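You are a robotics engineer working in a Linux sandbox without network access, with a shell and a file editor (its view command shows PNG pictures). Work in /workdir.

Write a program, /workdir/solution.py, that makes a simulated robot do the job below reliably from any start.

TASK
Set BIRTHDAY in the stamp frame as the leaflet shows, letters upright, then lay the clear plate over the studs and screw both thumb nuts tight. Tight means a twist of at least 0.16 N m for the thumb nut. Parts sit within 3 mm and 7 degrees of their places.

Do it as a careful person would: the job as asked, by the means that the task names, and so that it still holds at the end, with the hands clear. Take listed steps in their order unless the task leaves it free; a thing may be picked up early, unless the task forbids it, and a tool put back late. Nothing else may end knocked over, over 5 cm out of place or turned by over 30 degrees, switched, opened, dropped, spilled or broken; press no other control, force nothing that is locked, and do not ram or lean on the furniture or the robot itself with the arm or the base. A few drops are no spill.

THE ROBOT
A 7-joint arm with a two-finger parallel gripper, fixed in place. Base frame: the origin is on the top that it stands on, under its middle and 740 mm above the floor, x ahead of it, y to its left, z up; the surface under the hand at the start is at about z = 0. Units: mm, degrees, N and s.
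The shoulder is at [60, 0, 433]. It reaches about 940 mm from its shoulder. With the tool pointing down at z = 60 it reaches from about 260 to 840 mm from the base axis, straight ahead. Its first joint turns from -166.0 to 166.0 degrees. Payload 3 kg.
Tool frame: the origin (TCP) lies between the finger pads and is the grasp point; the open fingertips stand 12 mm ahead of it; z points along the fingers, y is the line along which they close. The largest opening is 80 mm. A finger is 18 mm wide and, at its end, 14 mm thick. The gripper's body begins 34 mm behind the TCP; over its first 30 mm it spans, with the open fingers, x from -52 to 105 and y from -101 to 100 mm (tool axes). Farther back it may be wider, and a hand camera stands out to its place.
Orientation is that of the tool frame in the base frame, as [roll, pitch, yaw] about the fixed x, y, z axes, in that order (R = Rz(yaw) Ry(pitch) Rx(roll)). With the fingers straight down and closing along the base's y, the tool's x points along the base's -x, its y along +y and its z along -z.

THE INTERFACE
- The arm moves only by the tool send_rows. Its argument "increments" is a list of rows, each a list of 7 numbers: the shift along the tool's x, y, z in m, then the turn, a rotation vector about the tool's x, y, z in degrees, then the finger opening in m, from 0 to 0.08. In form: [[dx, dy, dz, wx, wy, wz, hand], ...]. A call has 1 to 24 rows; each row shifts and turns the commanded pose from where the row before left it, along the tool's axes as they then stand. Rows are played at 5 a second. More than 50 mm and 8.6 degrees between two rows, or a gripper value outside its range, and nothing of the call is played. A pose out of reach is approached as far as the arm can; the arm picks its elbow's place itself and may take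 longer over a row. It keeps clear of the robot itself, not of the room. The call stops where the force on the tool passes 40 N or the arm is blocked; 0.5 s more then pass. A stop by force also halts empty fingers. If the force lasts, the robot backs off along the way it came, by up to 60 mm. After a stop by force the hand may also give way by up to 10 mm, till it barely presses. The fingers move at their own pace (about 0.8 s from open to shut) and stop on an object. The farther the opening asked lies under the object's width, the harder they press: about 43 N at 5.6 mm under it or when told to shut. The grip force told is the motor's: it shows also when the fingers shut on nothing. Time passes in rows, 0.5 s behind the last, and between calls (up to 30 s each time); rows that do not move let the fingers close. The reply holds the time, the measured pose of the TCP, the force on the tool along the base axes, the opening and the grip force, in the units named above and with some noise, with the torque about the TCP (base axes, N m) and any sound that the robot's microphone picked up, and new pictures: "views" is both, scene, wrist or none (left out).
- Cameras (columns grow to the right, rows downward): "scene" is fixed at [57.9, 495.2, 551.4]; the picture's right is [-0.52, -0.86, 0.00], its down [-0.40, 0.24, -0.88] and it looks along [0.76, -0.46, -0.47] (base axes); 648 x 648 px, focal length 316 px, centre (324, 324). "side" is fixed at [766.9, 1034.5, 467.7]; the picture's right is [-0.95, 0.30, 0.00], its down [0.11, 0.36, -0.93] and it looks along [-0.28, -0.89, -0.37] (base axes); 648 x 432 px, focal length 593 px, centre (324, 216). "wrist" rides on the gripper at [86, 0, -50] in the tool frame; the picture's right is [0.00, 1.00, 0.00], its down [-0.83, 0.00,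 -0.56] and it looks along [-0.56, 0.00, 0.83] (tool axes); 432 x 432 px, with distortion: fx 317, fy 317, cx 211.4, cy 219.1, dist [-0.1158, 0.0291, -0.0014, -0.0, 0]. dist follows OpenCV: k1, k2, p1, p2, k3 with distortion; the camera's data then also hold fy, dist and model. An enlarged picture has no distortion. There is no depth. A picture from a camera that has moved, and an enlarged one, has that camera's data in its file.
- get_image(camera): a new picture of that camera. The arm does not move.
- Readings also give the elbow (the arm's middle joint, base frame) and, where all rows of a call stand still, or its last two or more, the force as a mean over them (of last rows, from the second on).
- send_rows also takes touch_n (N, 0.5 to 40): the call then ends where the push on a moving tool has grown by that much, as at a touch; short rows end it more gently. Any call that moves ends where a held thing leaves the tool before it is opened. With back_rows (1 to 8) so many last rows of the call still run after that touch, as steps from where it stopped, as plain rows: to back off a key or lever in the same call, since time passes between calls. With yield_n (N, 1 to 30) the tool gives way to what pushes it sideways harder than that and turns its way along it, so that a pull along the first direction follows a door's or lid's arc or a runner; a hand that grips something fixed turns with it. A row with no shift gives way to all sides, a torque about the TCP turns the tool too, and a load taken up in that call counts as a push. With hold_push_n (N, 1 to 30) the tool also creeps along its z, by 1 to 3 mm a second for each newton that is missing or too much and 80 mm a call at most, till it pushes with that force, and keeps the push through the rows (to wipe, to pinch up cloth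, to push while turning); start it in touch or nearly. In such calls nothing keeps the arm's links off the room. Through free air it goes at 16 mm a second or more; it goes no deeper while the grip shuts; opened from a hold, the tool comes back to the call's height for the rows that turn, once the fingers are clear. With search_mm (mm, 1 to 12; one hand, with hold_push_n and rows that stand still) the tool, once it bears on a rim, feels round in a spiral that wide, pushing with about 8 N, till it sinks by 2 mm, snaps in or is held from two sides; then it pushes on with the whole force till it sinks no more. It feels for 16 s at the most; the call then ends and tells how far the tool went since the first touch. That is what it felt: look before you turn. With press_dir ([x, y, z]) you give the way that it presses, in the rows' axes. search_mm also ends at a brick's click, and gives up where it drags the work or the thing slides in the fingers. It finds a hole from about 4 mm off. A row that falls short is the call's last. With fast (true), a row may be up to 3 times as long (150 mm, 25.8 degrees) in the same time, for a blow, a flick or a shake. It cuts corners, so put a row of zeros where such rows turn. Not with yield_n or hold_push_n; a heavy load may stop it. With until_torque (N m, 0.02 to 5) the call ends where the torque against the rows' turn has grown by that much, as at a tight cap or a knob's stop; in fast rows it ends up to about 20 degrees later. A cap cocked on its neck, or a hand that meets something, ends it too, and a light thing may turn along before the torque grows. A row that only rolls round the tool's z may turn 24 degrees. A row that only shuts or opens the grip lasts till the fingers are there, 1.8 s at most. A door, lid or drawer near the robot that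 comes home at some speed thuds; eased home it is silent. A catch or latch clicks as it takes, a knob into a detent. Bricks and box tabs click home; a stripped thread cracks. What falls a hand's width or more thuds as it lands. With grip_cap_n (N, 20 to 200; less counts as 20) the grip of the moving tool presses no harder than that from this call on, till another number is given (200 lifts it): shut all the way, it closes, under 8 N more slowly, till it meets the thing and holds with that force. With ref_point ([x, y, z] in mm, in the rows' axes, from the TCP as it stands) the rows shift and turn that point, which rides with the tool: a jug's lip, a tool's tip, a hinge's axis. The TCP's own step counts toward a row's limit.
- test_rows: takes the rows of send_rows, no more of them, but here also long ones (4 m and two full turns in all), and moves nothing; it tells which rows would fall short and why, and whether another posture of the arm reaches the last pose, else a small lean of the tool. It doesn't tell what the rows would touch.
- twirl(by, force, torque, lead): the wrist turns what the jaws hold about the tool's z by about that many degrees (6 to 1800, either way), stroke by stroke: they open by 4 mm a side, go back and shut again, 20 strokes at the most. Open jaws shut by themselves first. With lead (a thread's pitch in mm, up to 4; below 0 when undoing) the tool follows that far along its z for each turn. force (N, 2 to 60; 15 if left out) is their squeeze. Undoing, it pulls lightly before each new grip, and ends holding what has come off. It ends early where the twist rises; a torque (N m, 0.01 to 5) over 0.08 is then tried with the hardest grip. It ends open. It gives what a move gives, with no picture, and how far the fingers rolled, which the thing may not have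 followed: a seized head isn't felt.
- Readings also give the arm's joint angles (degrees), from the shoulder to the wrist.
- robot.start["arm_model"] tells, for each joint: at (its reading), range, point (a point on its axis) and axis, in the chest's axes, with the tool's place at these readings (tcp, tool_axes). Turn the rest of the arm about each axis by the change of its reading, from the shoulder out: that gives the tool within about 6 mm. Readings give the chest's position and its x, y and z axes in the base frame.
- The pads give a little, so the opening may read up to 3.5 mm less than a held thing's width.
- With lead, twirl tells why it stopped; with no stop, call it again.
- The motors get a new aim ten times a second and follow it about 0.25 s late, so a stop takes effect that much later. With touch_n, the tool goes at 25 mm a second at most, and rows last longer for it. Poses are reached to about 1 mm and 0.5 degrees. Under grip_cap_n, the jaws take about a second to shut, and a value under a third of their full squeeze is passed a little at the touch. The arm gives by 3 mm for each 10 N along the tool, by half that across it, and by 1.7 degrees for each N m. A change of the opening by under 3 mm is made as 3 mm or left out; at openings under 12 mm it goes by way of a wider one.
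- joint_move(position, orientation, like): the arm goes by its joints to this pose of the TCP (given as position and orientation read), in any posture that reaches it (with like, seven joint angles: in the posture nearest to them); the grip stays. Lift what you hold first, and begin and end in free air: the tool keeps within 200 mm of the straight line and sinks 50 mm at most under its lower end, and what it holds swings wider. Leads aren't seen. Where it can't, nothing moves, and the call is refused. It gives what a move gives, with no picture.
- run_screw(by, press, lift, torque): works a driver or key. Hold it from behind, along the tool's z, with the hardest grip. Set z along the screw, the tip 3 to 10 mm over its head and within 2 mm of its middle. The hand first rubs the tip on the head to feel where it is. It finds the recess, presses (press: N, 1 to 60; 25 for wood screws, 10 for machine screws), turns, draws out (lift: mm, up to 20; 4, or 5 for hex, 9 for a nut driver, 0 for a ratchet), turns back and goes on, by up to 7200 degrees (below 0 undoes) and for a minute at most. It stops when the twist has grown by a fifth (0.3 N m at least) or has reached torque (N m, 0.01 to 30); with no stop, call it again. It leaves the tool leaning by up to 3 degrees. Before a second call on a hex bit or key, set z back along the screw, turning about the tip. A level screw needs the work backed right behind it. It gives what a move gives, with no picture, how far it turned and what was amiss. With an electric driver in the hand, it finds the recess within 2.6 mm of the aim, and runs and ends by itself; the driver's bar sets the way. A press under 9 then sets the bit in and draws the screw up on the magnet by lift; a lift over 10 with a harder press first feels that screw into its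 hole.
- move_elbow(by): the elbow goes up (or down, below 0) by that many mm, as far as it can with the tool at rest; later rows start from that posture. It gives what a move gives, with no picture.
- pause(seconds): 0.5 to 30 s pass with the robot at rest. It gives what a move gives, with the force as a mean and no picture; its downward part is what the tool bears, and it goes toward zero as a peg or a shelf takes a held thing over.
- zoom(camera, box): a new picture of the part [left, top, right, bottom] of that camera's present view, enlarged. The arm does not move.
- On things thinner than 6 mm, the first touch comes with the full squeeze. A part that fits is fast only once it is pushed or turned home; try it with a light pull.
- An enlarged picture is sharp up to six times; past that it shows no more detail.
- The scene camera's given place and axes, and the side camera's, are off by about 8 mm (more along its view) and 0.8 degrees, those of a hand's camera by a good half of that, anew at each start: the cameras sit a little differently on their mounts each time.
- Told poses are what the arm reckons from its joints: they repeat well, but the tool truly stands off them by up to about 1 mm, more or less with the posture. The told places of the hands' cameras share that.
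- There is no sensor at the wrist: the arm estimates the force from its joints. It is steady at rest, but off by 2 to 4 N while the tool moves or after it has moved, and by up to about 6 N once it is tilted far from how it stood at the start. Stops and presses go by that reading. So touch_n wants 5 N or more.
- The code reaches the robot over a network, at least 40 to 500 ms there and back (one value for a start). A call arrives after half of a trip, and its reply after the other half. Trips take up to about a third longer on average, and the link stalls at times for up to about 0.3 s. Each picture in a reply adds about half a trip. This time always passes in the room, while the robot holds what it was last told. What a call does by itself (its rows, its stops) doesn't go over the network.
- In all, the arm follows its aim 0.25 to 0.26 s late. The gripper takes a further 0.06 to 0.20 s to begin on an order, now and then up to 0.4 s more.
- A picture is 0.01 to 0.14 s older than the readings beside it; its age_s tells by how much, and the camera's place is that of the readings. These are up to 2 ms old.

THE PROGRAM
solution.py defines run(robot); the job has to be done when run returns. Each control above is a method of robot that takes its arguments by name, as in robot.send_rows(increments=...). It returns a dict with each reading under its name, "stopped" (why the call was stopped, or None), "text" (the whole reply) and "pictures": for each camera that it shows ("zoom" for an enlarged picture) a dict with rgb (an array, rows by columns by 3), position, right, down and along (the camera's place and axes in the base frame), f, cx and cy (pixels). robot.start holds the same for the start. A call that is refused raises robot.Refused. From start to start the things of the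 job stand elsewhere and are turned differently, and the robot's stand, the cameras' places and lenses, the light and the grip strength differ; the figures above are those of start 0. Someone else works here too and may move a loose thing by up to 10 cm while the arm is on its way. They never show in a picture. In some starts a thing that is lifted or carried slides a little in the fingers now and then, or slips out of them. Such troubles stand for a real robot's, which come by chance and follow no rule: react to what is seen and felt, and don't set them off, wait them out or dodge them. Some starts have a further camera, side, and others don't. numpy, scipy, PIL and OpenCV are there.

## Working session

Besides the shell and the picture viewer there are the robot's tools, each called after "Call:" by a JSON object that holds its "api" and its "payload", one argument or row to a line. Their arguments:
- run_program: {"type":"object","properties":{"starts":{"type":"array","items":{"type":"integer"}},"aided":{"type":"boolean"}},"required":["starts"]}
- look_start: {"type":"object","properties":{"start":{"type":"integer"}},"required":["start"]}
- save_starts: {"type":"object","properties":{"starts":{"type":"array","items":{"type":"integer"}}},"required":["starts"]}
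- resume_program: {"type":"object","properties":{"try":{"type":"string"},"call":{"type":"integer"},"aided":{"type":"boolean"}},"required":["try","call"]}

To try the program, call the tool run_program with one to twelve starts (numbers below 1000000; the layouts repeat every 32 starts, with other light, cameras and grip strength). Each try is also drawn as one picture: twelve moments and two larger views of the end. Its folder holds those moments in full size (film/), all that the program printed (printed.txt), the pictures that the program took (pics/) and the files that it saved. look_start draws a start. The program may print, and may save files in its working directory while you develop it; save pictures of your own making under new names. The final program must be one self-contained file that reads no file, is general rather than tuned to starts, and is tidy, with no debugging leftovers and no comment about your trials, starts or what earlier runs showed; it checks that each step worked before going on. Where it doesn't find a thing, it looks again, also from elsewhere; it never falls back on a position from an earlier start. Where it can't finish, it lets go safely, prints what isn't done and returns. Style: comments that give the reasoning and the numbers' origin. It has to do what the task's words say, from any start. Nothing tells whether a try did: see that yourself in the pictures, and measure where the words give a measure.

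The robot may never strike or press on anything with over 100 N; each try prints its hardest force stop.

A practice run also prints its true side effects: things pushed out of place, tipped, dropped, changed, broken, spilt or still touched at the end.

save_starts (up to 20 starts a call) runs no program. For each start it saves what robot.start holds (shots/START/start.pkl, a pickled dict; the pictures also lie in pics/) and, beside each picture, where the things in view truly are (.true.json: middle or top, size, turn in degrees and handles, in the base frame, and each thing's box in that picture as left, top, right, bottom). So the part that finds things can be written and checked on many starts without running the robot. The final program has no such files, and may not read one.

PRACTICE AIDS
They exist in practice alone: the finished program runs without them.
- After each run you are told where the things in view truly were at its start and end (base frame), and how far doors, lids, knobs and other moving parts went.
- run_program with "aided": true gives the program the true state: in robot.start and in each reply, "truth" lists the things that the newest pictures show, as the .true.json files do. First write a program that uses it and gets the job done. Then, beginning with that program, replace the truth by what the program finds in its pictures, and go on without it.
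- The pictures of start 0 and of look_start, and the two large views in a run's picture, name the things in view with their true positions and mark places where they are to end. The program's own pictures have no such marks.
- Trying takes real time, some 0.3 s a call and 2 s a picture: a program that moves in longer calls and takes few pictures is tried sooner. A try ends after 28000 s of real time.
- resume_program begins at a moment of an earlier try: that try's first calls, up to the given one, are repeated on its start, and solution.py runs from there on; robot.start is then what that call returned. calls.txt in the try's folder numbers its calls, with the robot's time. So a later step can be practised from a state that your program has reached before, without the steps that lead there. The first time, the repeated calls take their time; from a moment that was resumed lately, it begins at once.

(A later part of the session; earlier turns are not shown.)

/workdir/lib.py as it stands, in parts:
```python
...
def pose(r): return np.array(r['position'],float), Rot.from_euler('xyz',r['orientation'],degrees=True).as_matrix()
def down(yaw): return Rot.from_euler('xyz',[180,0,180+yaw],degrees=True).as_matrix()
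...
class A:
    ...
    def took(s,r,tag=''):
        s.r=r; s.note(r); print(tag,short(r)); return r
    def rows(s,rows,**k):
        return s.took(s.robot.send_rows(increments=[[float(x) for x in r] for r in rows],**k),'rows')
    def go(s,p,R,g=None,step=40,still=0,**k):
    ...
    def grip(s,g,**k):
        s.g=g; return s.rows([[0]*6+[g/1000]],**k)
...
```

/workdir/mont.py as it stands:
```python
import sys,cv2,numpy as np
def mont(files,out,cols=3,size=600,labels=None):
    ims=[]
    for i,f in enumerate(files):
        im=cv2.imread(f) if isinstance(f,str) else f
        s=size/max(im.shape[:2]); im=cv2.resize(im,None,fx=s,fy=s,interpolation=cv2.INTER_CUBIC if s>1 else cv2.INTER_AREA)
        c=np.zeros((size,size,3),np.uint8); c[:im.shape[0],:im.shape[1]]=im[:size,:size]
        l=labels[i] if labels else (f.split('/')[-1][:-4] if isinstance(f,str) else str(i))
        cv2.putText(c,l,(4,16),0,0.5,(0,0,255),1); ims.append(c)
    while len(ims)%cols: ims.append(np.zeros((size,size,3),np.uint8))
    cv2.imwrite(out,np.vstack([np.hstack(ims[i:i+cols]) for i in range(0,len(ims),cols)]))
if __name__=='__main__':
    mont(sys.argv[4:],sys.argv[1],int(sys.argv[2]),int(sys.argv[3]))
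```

```bash
cd /workdir; R=$(ls -d runs/*/ | tail -1); echo $R; grep -v 'go \[.* 1[01][09]\. *\]' $R/log.txt | sed "s/'size[^]]*], //g; s/'name': //g; s/stop=None//" | cut -c1-420; python3 mont.py pics/a.jpg 6 320 $R/pics/*_zoom.png $R/pics/0[1-9]*_wrist.png
```

```text
runs/008_start0/
go [ 450. -100.  300.] t1.2 p[449.2, -99.9, 300.2] o[-179.9, 0.2, -180.0] F[3.2, 0.2, -2.0] M[0.19, 0.3, -0.1] g80.1/0.1  
go [475.3 306.   80. ] t4.4 p[475.7, 307.0, 80.4] o[179.8, -0.4, 160.0] F[2.1, 0.3, -0.5] M[0.02, 0.24, 0.04] g33.9/0.0  
go [475.3 306.   35. ] t6.4 p[475.4, 305.3, 35.2] o[179.9, 0.0, 160.0] F[2.0, -1.1, -0.2] M[0.28, 0.22, 0.04] g33.9/0.1  
rows t7.8 p[475.4, 305.3, 35.2] o[179.9, 0.0, 160.0] F[2.1, -1.1, -0.2] M[0.29, 0.22, 0.06] g21.3/22.7  
go [462.13 101.46  67.  ] t14.8 p[461.4, 101.9, 66.9] o[179.9, 0.0, 45.2] F[1.8, 0.1, -0.3] M[-0.09, 0.23, 0.05] g21.3/23.5  
go [462.13 101.46  41.  ] t17.3 p[462.4, 101.3, 43.3] o[179.9, 0.0, 45.2] F[1.2, -0.8, 1.5] M[0.13, 0.12, 0.0] g21.3/22.6 stop=stopped in row 7: the force on the tool changed by as much as was aske 
{'yellow letter peg', 'centre': [462.0, 101.0, 25.0], 'yaw': -135.0, 'tilt': 0, 'foot_top_z': [8.0, 41.0]}
rows t18.5 p[462.4, 101.3, 43.2] o[179.9, 0.0, 45.2] F[1.3, -0.7, 1.0] M[0.14, 0.1, 0.01] g32.2/0.1  
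{'yellow letter peg', 'centre': [462.0, 101.0, 25.0], 'yaw': -135.0, 'tilt': 0, 'foot_top_z': [8.0, 41.0]}
go [495. 351.  80.] t22.8 p[494.4, 350.7, 79.3] o[-179.8, -0.1, 130.2] F[0.9, -1.0, -1.2] M[0.21, 0.16, 0.03] g32.2/0.0  
go [495. 351.  35.] t24.8 p[494.6, 351.3, 35.1] o[-179.9, 0.3, 130.0] F[2.7, -0.5, 1.8] M[0.21, 0.36, 0.08] g32.2/0.0  
rows t26.2 p[494.6, 351.3, 35.2] o[-179.9, 0.3, 130.0] F[2.6, -0.5, 1.7] M[0.22, 0.35, 0.08] g21.3/23.9  
go [474.12 113.51  67.  ] t33.7 p[474.3, 113.5, 67.1] o[-179.9, -0.1, 45.3] F[2.7, 1.3, -1.3] M[0.02, 0.36, -0.13] g0.0/13.2  
go [474.12 113.51  41.  ] t35.9 p[473.7, 113.7, 41.2] o[-180.0, 0.0, 44.9] F[3.3, -0.9, 0.4] M[0.2, 0.42, 0.11] g0.0/13.6  
{'orange letter peg', 'centre': [493.0, 324.0, 17.0], 'yaw': -61.0, 'tilt': 0, 'foot_top_z': [0.0, 33.0]}
rows t37.4 p[473.7, 113.7, 41.3] o[-180.0, 0.0, 44.9] F[3.2, -0.9, 0.4] M[0.19, 0.41, 0.11] g31.9/0.1  
{'orange letter peg', 'centre': [493.0, 324.0, 17.0], 'yaw': -61.0, 'tilt': 0, 'foot_top_z': [0.0, 33.0]}
go [530. 421.  80.] t44.0 p[530.7, 420.3, 79.8] o[-179.9, 0.1, -136.9] F[0.4, -0.1, -1.3] M[-0.07, -0.02, -0.15] g35.0/0.1  
go [530. 421.  35.] t46.0 p[529.7, 421.0, 34.6] o[-179.9, 0.1, -137.0] F[1.2, -0.7, -0.6] M[0.02, 0.12, -0.1] g35.0/0.0  
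rows t47.4 p[529.7, 421.1, 34.6] o[-179.9, 0.1, -137.0] F[1.2, -0.7, -0.6] M[0.03, 0.13, -0.08] g21.3/24.8  
go [450.14  89.41  67.  ] t53.1 p[450.9, 89.8, 67.0] o[179.9, -0.2, -134.8] F[1.1, 0.4, -0.3] M[0.12, 0.13, 0.27] g21.3/24.8  
go [450.14  89.41  41.  ] t55.0 p[450.5, 89.3, 52.7] o[179.9, -0.2, -134.7] F[1.3, 0.5, -0.5] M[0.04, 0.12, 0.18] g21.3/25.7 stop=stopped in row 6: the force on the tool changed by as much as was aske 
{'blue letter peg', 'centre': [450.0, 90.0, 35.0], 'yaw': -135.0, 'tilt': 0, 'foot_top_z': [18.0, 52.0]}
rows t56.2 p[450.5, 89.3, 52.7] o[179.9, -0.2, -134.8] F[1.5, 0.6, -0.5] M[0.05, 0.13, 0.19] g32.2/0.2  
{'blue letter peg', 'centre': [450.0, 89.0, 25.0], 'yaw': -136.0, 'tilt': 0, 'foot_top_z': [8.0, 41.0]}
go [606.  88.  27.] t61.8 p[606.2, 87.0, 26.4] o[-179.9, -0.2, -133.3] F[1.6, 0.2, -0.4] M[0.05, 0.21, 0.0] g50.4/0.0  
rows t63.4 p[606.2, 87.4, 26.4] o[-179.9, -0.2, -133.3] F[1.8, 1.1, -0.3] M[-0.02, 0.18, -0.02] g29.1/27.7  
go [444.15  83.38  67.  ] t68.1 p[444.3, 83.1, 67.0] o[179.9, 0.2, -134.9] F[2.2, 0.3, -1.3] M[0.03, 0.31, 0.09] g29.1/27.8  
go [444.15  83.38  48.  ] t70.9 p[444.6, 82.9, 49.5] o[-180.0, -0.3, -134.9] F[1.5, 0.9, -0.1] M[0.04, 0.31, 0.06] g29.1/27.9 stop=stopped in row 7: the force on the tool changed by as much as was aske 
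{'clear clamp plate', 'centre': [445.0, 83.0, 44.0], 'yaw': -135.0, 'tilt': 0, 'foot_top_z': [41.0, 47.0]}
rows t72.1 p[444.5, 82.9, 49.4] o[-180.0, -0.3, -134.9] F[1.3, 0.9, -0.1] M[0.02, 0.32, 0.07] g50.1/0.1  
{'clear clamp plate', 'centre': [445.0, 83.0, 44.0], 'yaw': -135.0, 'tilt': 0, 'foot_top_z': [41.0, 47.0]}
go [488. -91.  23.] t78.8 p[487.7, -90.8, 23.3] o[179.7, 0.2, 135.2] F[1.4, -0.8, -0.3] M[0.08, 0.13, 0.07] g40.3/0.1  
rows t80.4 p[487.6, -90.8, 23.2] o[179.7, 0.2, 135.2] F[1.1, -0.8, 0.1] M[0.11, 0.15, 0.08] g23.0/25.4  
go [383.15  22.06  73.  ] t85.2 p[383.1, 21.7, 73.4] o[179.7, 0.0, 135.0] F[1.0, -0.8, -0.7] M[0.25, 0.23, 0.06] g23.0/24.5  
go [383.15  22.06  58.  ] t87.0 p[382.6, 21.8, 67.3] o[179.8, 0.0, 135.0] F[2.2, 0.6, -0.1] M[0.12, 0.29, 0.04] g23.0/25.0 stop=stopped in row 5: the force on the tool changed by as much as was aske 
twirl t115.7 p[383.1, 21.1, 66.4] o[-179.8, -0.1, 135.5] F[0.7, -0.9, -2.1] M[0.22, 0.13, -0.05] g36.4/0.0  ['fingers rolled: 360.0', 'strokes: 4']
[{'thumb nut', 'centre': [383.0, 22.0, 59.0], 'yaw': -127.0, 'tilt': 0, 'foot_top_z': [52.0, 66.0]}, {'thumb nut', 'centre': [657.0, 27.0, 7.0], 'yaw': 111.0, 'tilt': 0, 'foot_top_z': [0.0, 14.0]}] {'thumb nut', 'centre': [657.0, 27.0, 7.0], 'yaw': 111.0, 'tilt': 0, 'foot_top_z': [0.0, 14.0]}
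twirl t182.6 p[383.1, 21.7, 64.6] o[179.8, 0.1, 3.6] F[2.7, 1.5, -1.6] M[-0.07, 0.32, 0.06] g36.7/0.2  ['fingers rolled: 1032.0', 'strokes: 7']
[{'thumb nut', 'centre': [383.0, 22.0, 56.0], 'yaw': -65.0, 'tilt': 0, 'foot_top_z': [49.0, 63.0]}, {'thumb nut', 'centre': [657.0, 27.0, 7.0], 'yaw': 111.0, 'tilt': 0, 'foot_top_z': [0.0, 14.0]}] {'thumb nut', 'centre': [657.0, 27.0, 7.0], 'yaw': 111.0, 'tilt': 0, 'foot_top_z': [0.0, 14.0]}
twirl t250.4 p[382.1, 22.7, 63.3] o[-179.8, 0.0, 139.5] F[0.0, 1.8, -0.8] M[-0.06, 0.07, 0.08] g35.0/0.1 stop=the twist at the wrist rose to the torque asked for ['fingers rolled: 814.0', 'strokes: 7', 'stopped: the twist at the wrist rose to the torque asked for']
[{'thumb nut', 'centre': [383.0, 22.0, 54.0], 'yaw': -152.0, 'tilt': 0, 'foot_top_z': [47.0, 61.0]}, {'thumb nut', 'centre': [657.0, 27.0, 7.0], 'yaw': 111.0, 'tilt': 0, 'foot_top_z': [0.0, 14.0]}] {'thumb nut', 'centre': [657.0, 27.0, 7.0], 'yaw': 111.0, 'tilt': 0, 'foot_top_z': [0.0, 14.0]}
go [382.1  22.7 123.3] t251.6 p[381.9, 23.4, 123.3] o[-179.8, 0.0, 139.5] F[2.8, 1.4, -1.8] M[0.08, 0.31, 0.05] g39.8/0.1  
go [381.9  23.4 123.3] t252.4 p[381.8, 23.4, 123.6] o[-179.8, 0.0, 134.8] F[1.5, -0.3, -1.9] M[0.3, 0.19, 0.05] g39.8/0.2  
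go [657.5  27.5  14. ] t257.0 p[658.6, 28.1, 13.4] o[179.3, 0.1, 134.9] F[1.7, 1.3, 0.6] M[-0.13, 0.44, 0.05] g39.8/0.0  
rows t258.6 p[658.6, 28.2, 13.5] o[179.3, 0.1, 134.9] F[1.8, 1.2, 0.6] M[-0.12, 0.43, 0.06] g21.8/24.2  
go [505.15 144.7   73.  ] t263.8 p[505.7, 144.0, 72.8] o[-179.8, 0.1, 134.8] F[1.6, 1.1, 1.0] M[-0.05, 0.24, 0.21] g21.8/23.8  
go [505.15 144.7   58.  ] t265.6 p[505.4, 143.8, 66.6] o[179.8, 0.1, 134.8] F[-0.7, -1.1, -0.5] M[0.32, 0.09, 0.17] g21.8/24.9 stop=stopped in row 5: the force on the tool changed by as much as was aske 
twirl t293.0 p[505.2, 142.6, 65.7] o[-179.7, 0.4, 134.7] F[1.4, 2.1, -0.2] M[0.01, 0.26, 0.08] g35.0/0.1  ['fingers rolled: 360.0', 'strokes: 3']
[{'thumb nut', 'centre': [383.0, 22.0, 54.0], 'yaw': -152.0, 'tilt': 0, 'foot_top_z': [47.0, 61.0]}, {'thumb nut', 'centre': [505.0, 143.0, 59.0], 'yaw': 112.0, 'tilt': 0, 'foot_top_z': [52.0, 66.0]}] {'thumb nut', 'centre': [505.0, 143.0, 59.0], 'yaw': 112.0, 'tilt': 0, 'foot_top_z': [52.0, 66.0]}
twirl t354.9 p[504.5, 143.5, 62.4] o[-179.7, 0.6, 54.0] F[0.8, -1.0, -0.3] M[0.12, 0.18, 0.04] g35.0/0.1  ['fingers rolled: 980.0', 'strokes: 6']
[{'thumb nut', 'centre': [382.0, 22.0, 54.0], 'yaw': -152.0, 'tilt': 0, 'foot_top_z': [47.0, 61.0]}, {'thumb nut', 'centre': [504.0, 143.0, 56.0], 'yaw': -149.0, 'tilt': 0, 'foot_top_z': [49.0, 63.0]}] {'thumb nut', 'centre': [504.0, 143.0, 56.0], 'yaw': -149.0, 'tilt': 0, 'foot_top_z': [49.0, 63.0]}
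twirl t423.7 p[505.0, 143.1, 59.7] o[180.0, -0.9, 161.0] F[0.8, -1.6, -0.8] M[0.12, 0.06, 0.06] g35.0/0.1 stop=the twist at the wrist rose to the torque asked for ['fingers rolled: 841.0', 'strokes: 7', 'stopped: the twist at the wrist rose to the torque asked for']
[{'thumb nut', 'centre': [383.0, 22.0, 54.0], 'yaw': -152.0, 'tilt': 0, 'foot_top_z': [47.0, 61.0]}, {'thumb nut', 'centre': [504.0, 143.0, 54.0], 'yaw': 93.0, 'tilt': 0, 'foot_top_z': [47.0, 61.0]}] {'thumb nut', 'centre': [504.0, 143.0, 54.0], 'yaw': 93.0, 'tilt': 0, 'foot_top_z': [47.0, 61.0]}
go [505.  143.1 119.7] t424.9 p[505.0, 143.2, 120.2] o[180.0, -0.8, 161.0] F[1.3, 0.4, -0.4] M[0.08, 0.14, 0.03] g39.8/0.0  
go [505.  143.2 120.2] t426.3 p[505.0, 143.0, 119.6] o[179.8, -0.2, 135.0] F[1.0, 0.4, -0.2] M[-0.14, 0.2, -0.03] g39.8/0.0  
```

View /workdir/pics/a.jpg

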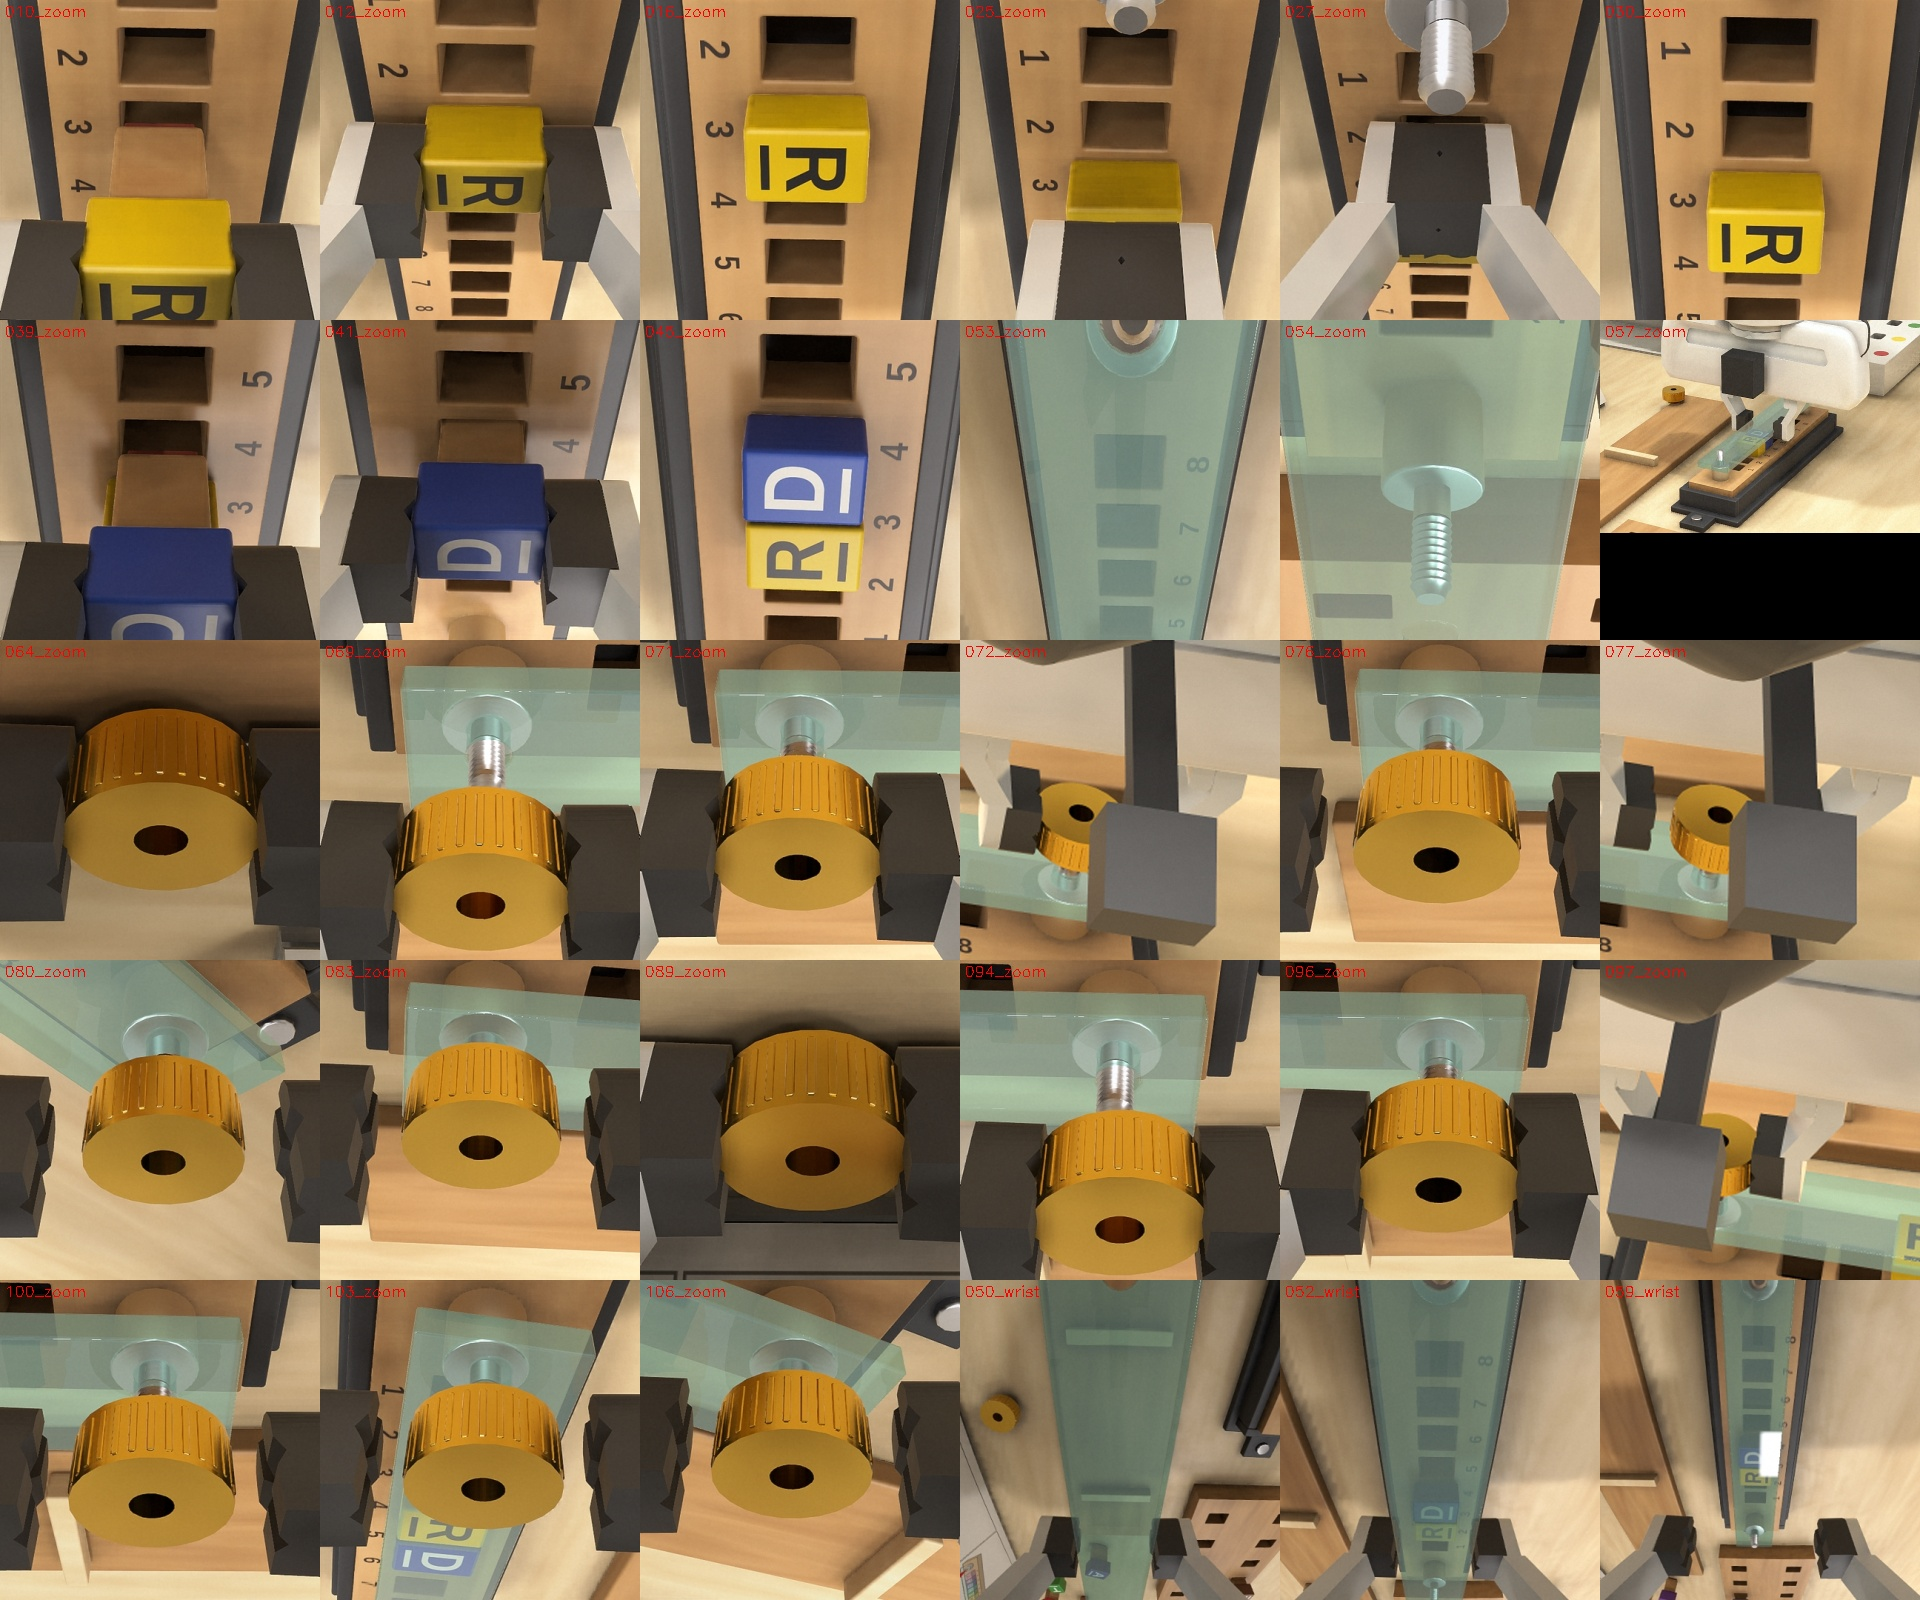

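```bash
cd /workdir; tail -8 runs/008_start0/calls.txt; grep -A3 'go \[495. 351.  35' runs/008_start0/log.txt | cut -c1-250; cat > solution.py <<'E'
import sys; sys.path.insert(0,'/workdir')
from lib import *
import builtins
def run(robot):
    out=open('log.txt','w'); pr=builtins.print
    builtins.print=lambda *x: pr(*x,file=out,flush=True)
    s0=pickle.load(open('/workdir/shots/0/start.pkl','rb'))
    a=A(robot)
    def nut():
        r=robot.get_image(camera='wrist'); print('   ',[(t['centre'],t['yaw']) for t in r['truth'] if 'nut' in t['name'] or 'frame' in t['name']])
    a.go([505,143,61],down(-45),g=36,step=10,still=2); nut()
    a.grip(0,grip_cap_n=200); a.rows([[0]*7]*3); nut()
    for k in range(12):
        a.rows([[0,0,0,0,0,3,0]]+[[0]*7]*3); nut()
    a.grip(36); nut()
    for t in (0.3,0.5,0.8,1.2):
        r=a.took(robot.twirl(by=180,force=15,torque=t,lead=1.0),f'twirl {t}'); nut()
    a.g=40; a.go(pose(a.r)[0]+[0,0,60],pose(a.r)[1])
E
```

```text
81 293.0 s twirl
82 293.1 s zoom
83 354.9 s twirl
84 355.0 s zoom
85 423.7 s twirl
86 423.8 s zoom
87 424.9 s send_rows
88 426.3 s send_rows
go [495. 351.  35.] t24.8 p[494.6, 351.3, 35.1] o[-179.9, 0.3, 130.0] F[2.7, -0.5, 1.8] M[0.21, 0.36, 0.08] g32.2/0.0 stop=None 
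rows t26.2 p[494.6, 351.3, 35.2] o[-179.9, 0.3, 130.0] F[2.6, -0.5, 1.7] M[0.22, 0.35, 0.08] g21.3/23.9 stop=None 
go [495. 351. 110.] t27.7 p[494.7, 350.0, 110.2] o[-179.9, -0.2, 130.0] F[1.1, -0.1, -3.9] M[0.17, 0.14, -0.04] g21.3/23.9 stop=None 
go [474.12 113.51 110.  ] t29.1 p[489.7, 288.2, 109.2] o[180.0, -0.2, 107.8] F[1.7, 0.7, -0.4] M[-0.12, 0.31, -0.01] g0.0/12.7 stop=stopped in row 3: the held thing left the tool; the commanded pose is  
```

Call:
{"api": "resume_program", "payload": {
  "try": "runs/008_start0",
  "call": 88,
  "aided": true
}}

```text
start 0: the program ran to its end; ended at 544 s after 40 calls; force stops 0; side effects: none; picture: runs/009_start0/film.png
truly, at the start (base frame, mm): teal letter peg middle [847.0, 283.0, 17.0], turned 136.0 degrees; red letter peg middle [853.0, 228.0, 17.0], turned -176.0 degrees; pink letter peg middle [674.0, 459.0, 17.0], turned 179.0 degrees; green letter peg middle [790.0, 189.0, 17.0], turned -31.0 degrees; purple letter peg middle [727.0, 193.0, 17.0], turned 21.0 degrees; yellow letter peg middle [475.0, 306.0, 17.0], turned -20.0 degrees; orange letter peg middle [495.0, 351.0, 17.0], turned -50.0 degrees; blue letter peg middle [530.0, 421.0, 17.0], turned -137.0 degrees; clear clamp plate middle [606.0, 88.0, 21.0], turned -133.0 degrees; thumb nut middle [488.0, -91.0, 16.0], turned -128.0 degrees; thumb nut middle [657.0, 27.0, 7.0], turned 111.0 degrees; birthday stamp leaflet middle [772.0, -41.0, 133.0], turned -135.0 degrees; green brush head middle [320.0, -225.0, 34.0], turned 45.0 degrees; clamp board middle [568.0, 48.0, 9.0], turned -133.0 degrees; stamp frame middle [444.0, 83.0, 34.0], turned -135.0 degrees; red brush head middle [286.0, -258.0, 34.0], turned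 45.0 degrees
truly, at the end (base frame, mm): teal letter peg middle [847.0, 283.0, 17.0], turned 136.0 degrees; red letter peg middle [853.0, 228.0, 17.0], turned -176.0 degrees; pink letter peg middle [674.0, 459.0, 17.0], turned 179.0 degrees; green letter peg middle [790.0, 189.0, 17.0], turned -31.0 degrees; purple letter peg middle [727.0, 193.0, 17.0], turned 21.0 degrees; yellow letter peg middle [462.0, 101.0, 25.0], turned -134.0 degrees; orange letter peg middle [493.0, 324.0, 17.0], turned -61.0 degrees; blue letter peg middle [450.0, 89.0, 25.0], turned -135.0 degrees; clear clamp plate middle [445.0, 82.0, 44.0], turned -135.0 degrees; thumb nut middle [383.0, 22.0, 54.0], turned -152.0 degrees; thumb nut middle [505.0, 143.0, 54.0], turned 75.0 degrees; stamp frame middle [444.0, 82.0, 34.0], turned -135.0 degrees; clamp board middle [568.0, 48.0, 9.0], turned -133.0 degrees; grey letter peg middle [654.0, 268.0, 23.0], turned -135.0 degrees; letter rack middle [631.0, 292.0, 9.0], turned -135.0 degrees; brown letter peg middle [636.0, 343.0, 23.0], turned -135.0 degrees
```

```bash
cd /workdir; R=$(ls -d runs/*/ | tail -1); echo $R; sed "s/stop=None//" $R/log.txt | cut -c1-300
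```

```text
runs/009_start0/
go [505. 143.  61.] t428.5 p[505.1, 142.9, 60.6] o[-179.6, 0.0, 135.1] F[0.2, 2.0, 1.1] M[-0.09, 0.19, 0.05] g35.8/0.0  
    [([383.0, 22.0, 54.0], -152.0), ([504.0, 143.0, 54.0], 93.0), ([444.0, 83.0, 34.0], -135.0)]
rows t430.0 p[505.3, 143.0, 60.7] o[-179.6, 0.0, 135.1] F[0.4, 1.0, 1.7] M[-0.18, 0.39, 0.0] g23.0/42.5  
rows t431.2 p[505.2, 143.0, 60.7] o[-179.7, 0.0, 135.1] F[3.3, 1.8, 0.4] M[0.27, 0.09, 0.06] g23.0/43.3  
    [([383.0, 22.0, 54.0], -152.0), ([504.0, 144.0, 54.0], 93.0), ([444.0, 83.0, 34.0], -135.0)]
rows t432.7 p[505.3, 143.0, 60.7] o[-179.9, -0.1, 132.2] F[-0.4, 0.4, -1.2] M[0.24, 0.03, 0.2] g23.0/43.1  
    [([382.0, 22.0, 54.0], -152.0), ([505.0, 143.0, 54.0], 92.0), ([444.0, 83.0, 34.0], -135.0)]
rows t434.3 p[505.3, 143.0, 60.7] o[180.0, 0.0, 129.3] F[1.0, -1.9, 1.7] M[0.07, 0.48, 0.13] g23.0/43.3  
    [([382.0, 22.0, 54.0], -152.0), ([505.0, 143.0, 54.0], 92.0), ([444.0, 83.0, 34.0], -135.0)]
rows t435.9 p[505.3, 143.1, 60.6] o[-180.0, 0.0, 126.0] F[1.1, 0.1, 0.6] M[0.15, 0.24, 0.1] g22.7/43.0  
    [([382.0, 22.0, 54.0], -152.0), ([505.0, 143.0, 54.0], 92.0), ([444.0, 83.0, 34.0], -135.0)]
rows t437.5 p[505.6, 143.2, 60.6] o[-179.9, 0.1, 122.9] F[-0.1, 0.6, -0.2] M[0.25, 0.12, 0.08] g22.4/42.9  
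    [([383.0, 22.0, 54.0], -152.0), ([505.0, 144.0, 54.0], 92.0), ([444.0, 83.0, 34.0], -135.0)]
rows t439.1 p[505.3, 143.3, 60.6] o[-180.0, 0.0, 119.7] F[2.5, 2.1, -1.9] M[-0.1, 0.41, -0.01] g22.1/42.9  
    [([383.0, 22.0, 54.0], -152.0), ([505.0, 144.0, 54.0], 92.0), ([444.0, 83.0, 34.0], -135.0)]
rows t440.6 p[505.4, 143.3, 60.6] o[180.0, 0.0, 116.8] F[1.0, 1.4, -0.6] M[-0.13, 0.33, 0.07] g21.6/42.5  
    [([383.0, 22.0, 54.0], -152.0), ([505.0, 144.0, 54.0], 92.0), ([444.0, 83.0, 34.0], -135.0)]
rows t442.2 p[505.5, 143.2, 60.5] o[-179.9, 0.1, 114.1] F[2.5, 1.8, 0.4] M[-0.16, 0.43, 0.31] g21.6/42.7  
    [([383.0, 23.0, 54.0], -152.0), ([505.0, 144.0, 54.0], 91.0), ([444.0, 83.0, 34.0], -135.0)]
rows t443.8 p[505.6, 143.4, 60.5] o[180.0, 0.0, 111.1] F[2.6, 3.0, -0.6] M[-0.21, 0.28, 0.26] g21.6/43.4  
    [([383.0, 23.0, 54.0], -152.0), ([505.0, 144.0, 54.0], 89.0), ([444.0, 83.0, 34.0], -135.0)]
rows t445.4 p[505.5, 143.3, 60.5] o[180.0, 0.0, 108.2] F[1.9, 0.9, -1.3] M[0.06, 0.06, 0.29] g21.6/43.1  
    [([383.0, 23.0, 54.0], -152.0), ([505.0, 144.0, 54.0], 86.0), ([444.0, 83.0, 34.0], -135.0)]
rows t447.0 p[505.5, 143.4, 60.5] o[-180.0, 0.0, 105.3] F[1.2, 0.0, 0.4] M[0.02, 0.15, 0.34] g21.6/43.5  
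    [([383.0, 23.0, 54.0], -152.0), ([505.0, 144.0, 54.0], 83.0), ([444.0, 83.0, 34.0], -135.0)]
rows t448.5 p[505.5, 143.4, 60.5] o[180.0, 0.0, 102.5] F[0.0, 0.8, 0.9] M[-0.19, 0.23, 0.17] g21.6/42.7  
    [([383.0, 23.0, 54.0], -152.0), ([505.0, 144.0, 54.0], 81.0), ([444.0, 83.0, 34.0], -135.0)]
rows t450.1 p[505.5, 143.4, 60.5] o[180.0, 0.1, 99.6] F[1.6, 1.2, -0.9] M[0.05, -0.09, 0.36] g21.6/43.5  
    [([383.0, 23.0, 54.0], -152.0), ([505.0, 144.0, 54.0], 78.0), ([444.0, 83.0, 34.0], -135.0)]
rows t451.3 p[505.5, 143.4, 60.5] o[180.0, 0.1, 99.0] F[-0.1, 0.8, -0.4] M[-0.06, -0.05, 0.02] g35.8/0.1  
    [([383.0, 23.0, 54.0], -152.0), ([505.0, 144.0, 54.0], 78.0), ([444.0, 83.0, 34.0], -135.0)]
twirl 0.3 t481.5 p[503.6, 142.9, 60.1] o[-179.8, 0.3, 142.3] F[0.7, 0.5, -0.6] M[0.02, 0.22, 0.04] g35.0/0.1  ['fingers rolled: 180.0', 'strokes: 4']
    [([383.0, 22.0, 54.0], -152.0), ([505.0, 143.0, 54.0], 77.0), ([444.0, 83.0, 34.0], -135.0)]
twirl 0.5 t502.4 p[504.0, 143.7, 59.9] o[-179.6, 0.0, 142.2] F[1.4, 0.9, -1.8] M[-0.1, 0.32, -0.07] g35.0/0.1  ['fingers rolled: 180.0', 'strokes: 3']
    [([382.0, 22.0, 54.0], -152.0), ([504.0, 143.0, 54.0], 76.0), ([443.0, 83.0, 34.0], -135.0)]
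twirl 0.8 t522.5 p[504.3, 142.6, 60.0] o[-179.6, 0.4, 142.7] F[1.2, 0.4, -1.3] M[0.06, 0.24, -0.04] g35.0/0.1  ['fingers rolled: 180.0', 'strokes: 3']
    [([383.0, 22.0, 54.0], -152.0), ([505.0, 143.0, 54.0], 75.0), ([444.0, 82.0, 34.0], -135.0)]
twirl 1.2 t542.5 p[503.4, 144.1, 60.0] o[-179.6, 0.3, 142.6] F[2.4, 0.8, -1.7] M[0.0, 0.26, -0.11] g35.0/0.1  ['fingers rolled: 180.0', 'strokes: 3']
    [([383.0, 22.0, 54.0], -152.0), ([505.0, 143.0, 54.0], 75.0), ([444.0, 82.0, 34.0], -135.0)]
go [503.4 144.1 120. ] t543.7 p[503.5, 143.6, 120.6] o[-179.7, 0.3, 142.7] F[2.3, 0.3, -1.3] M[0.09, 0.28, 0.0] g39.8/0.1  
```

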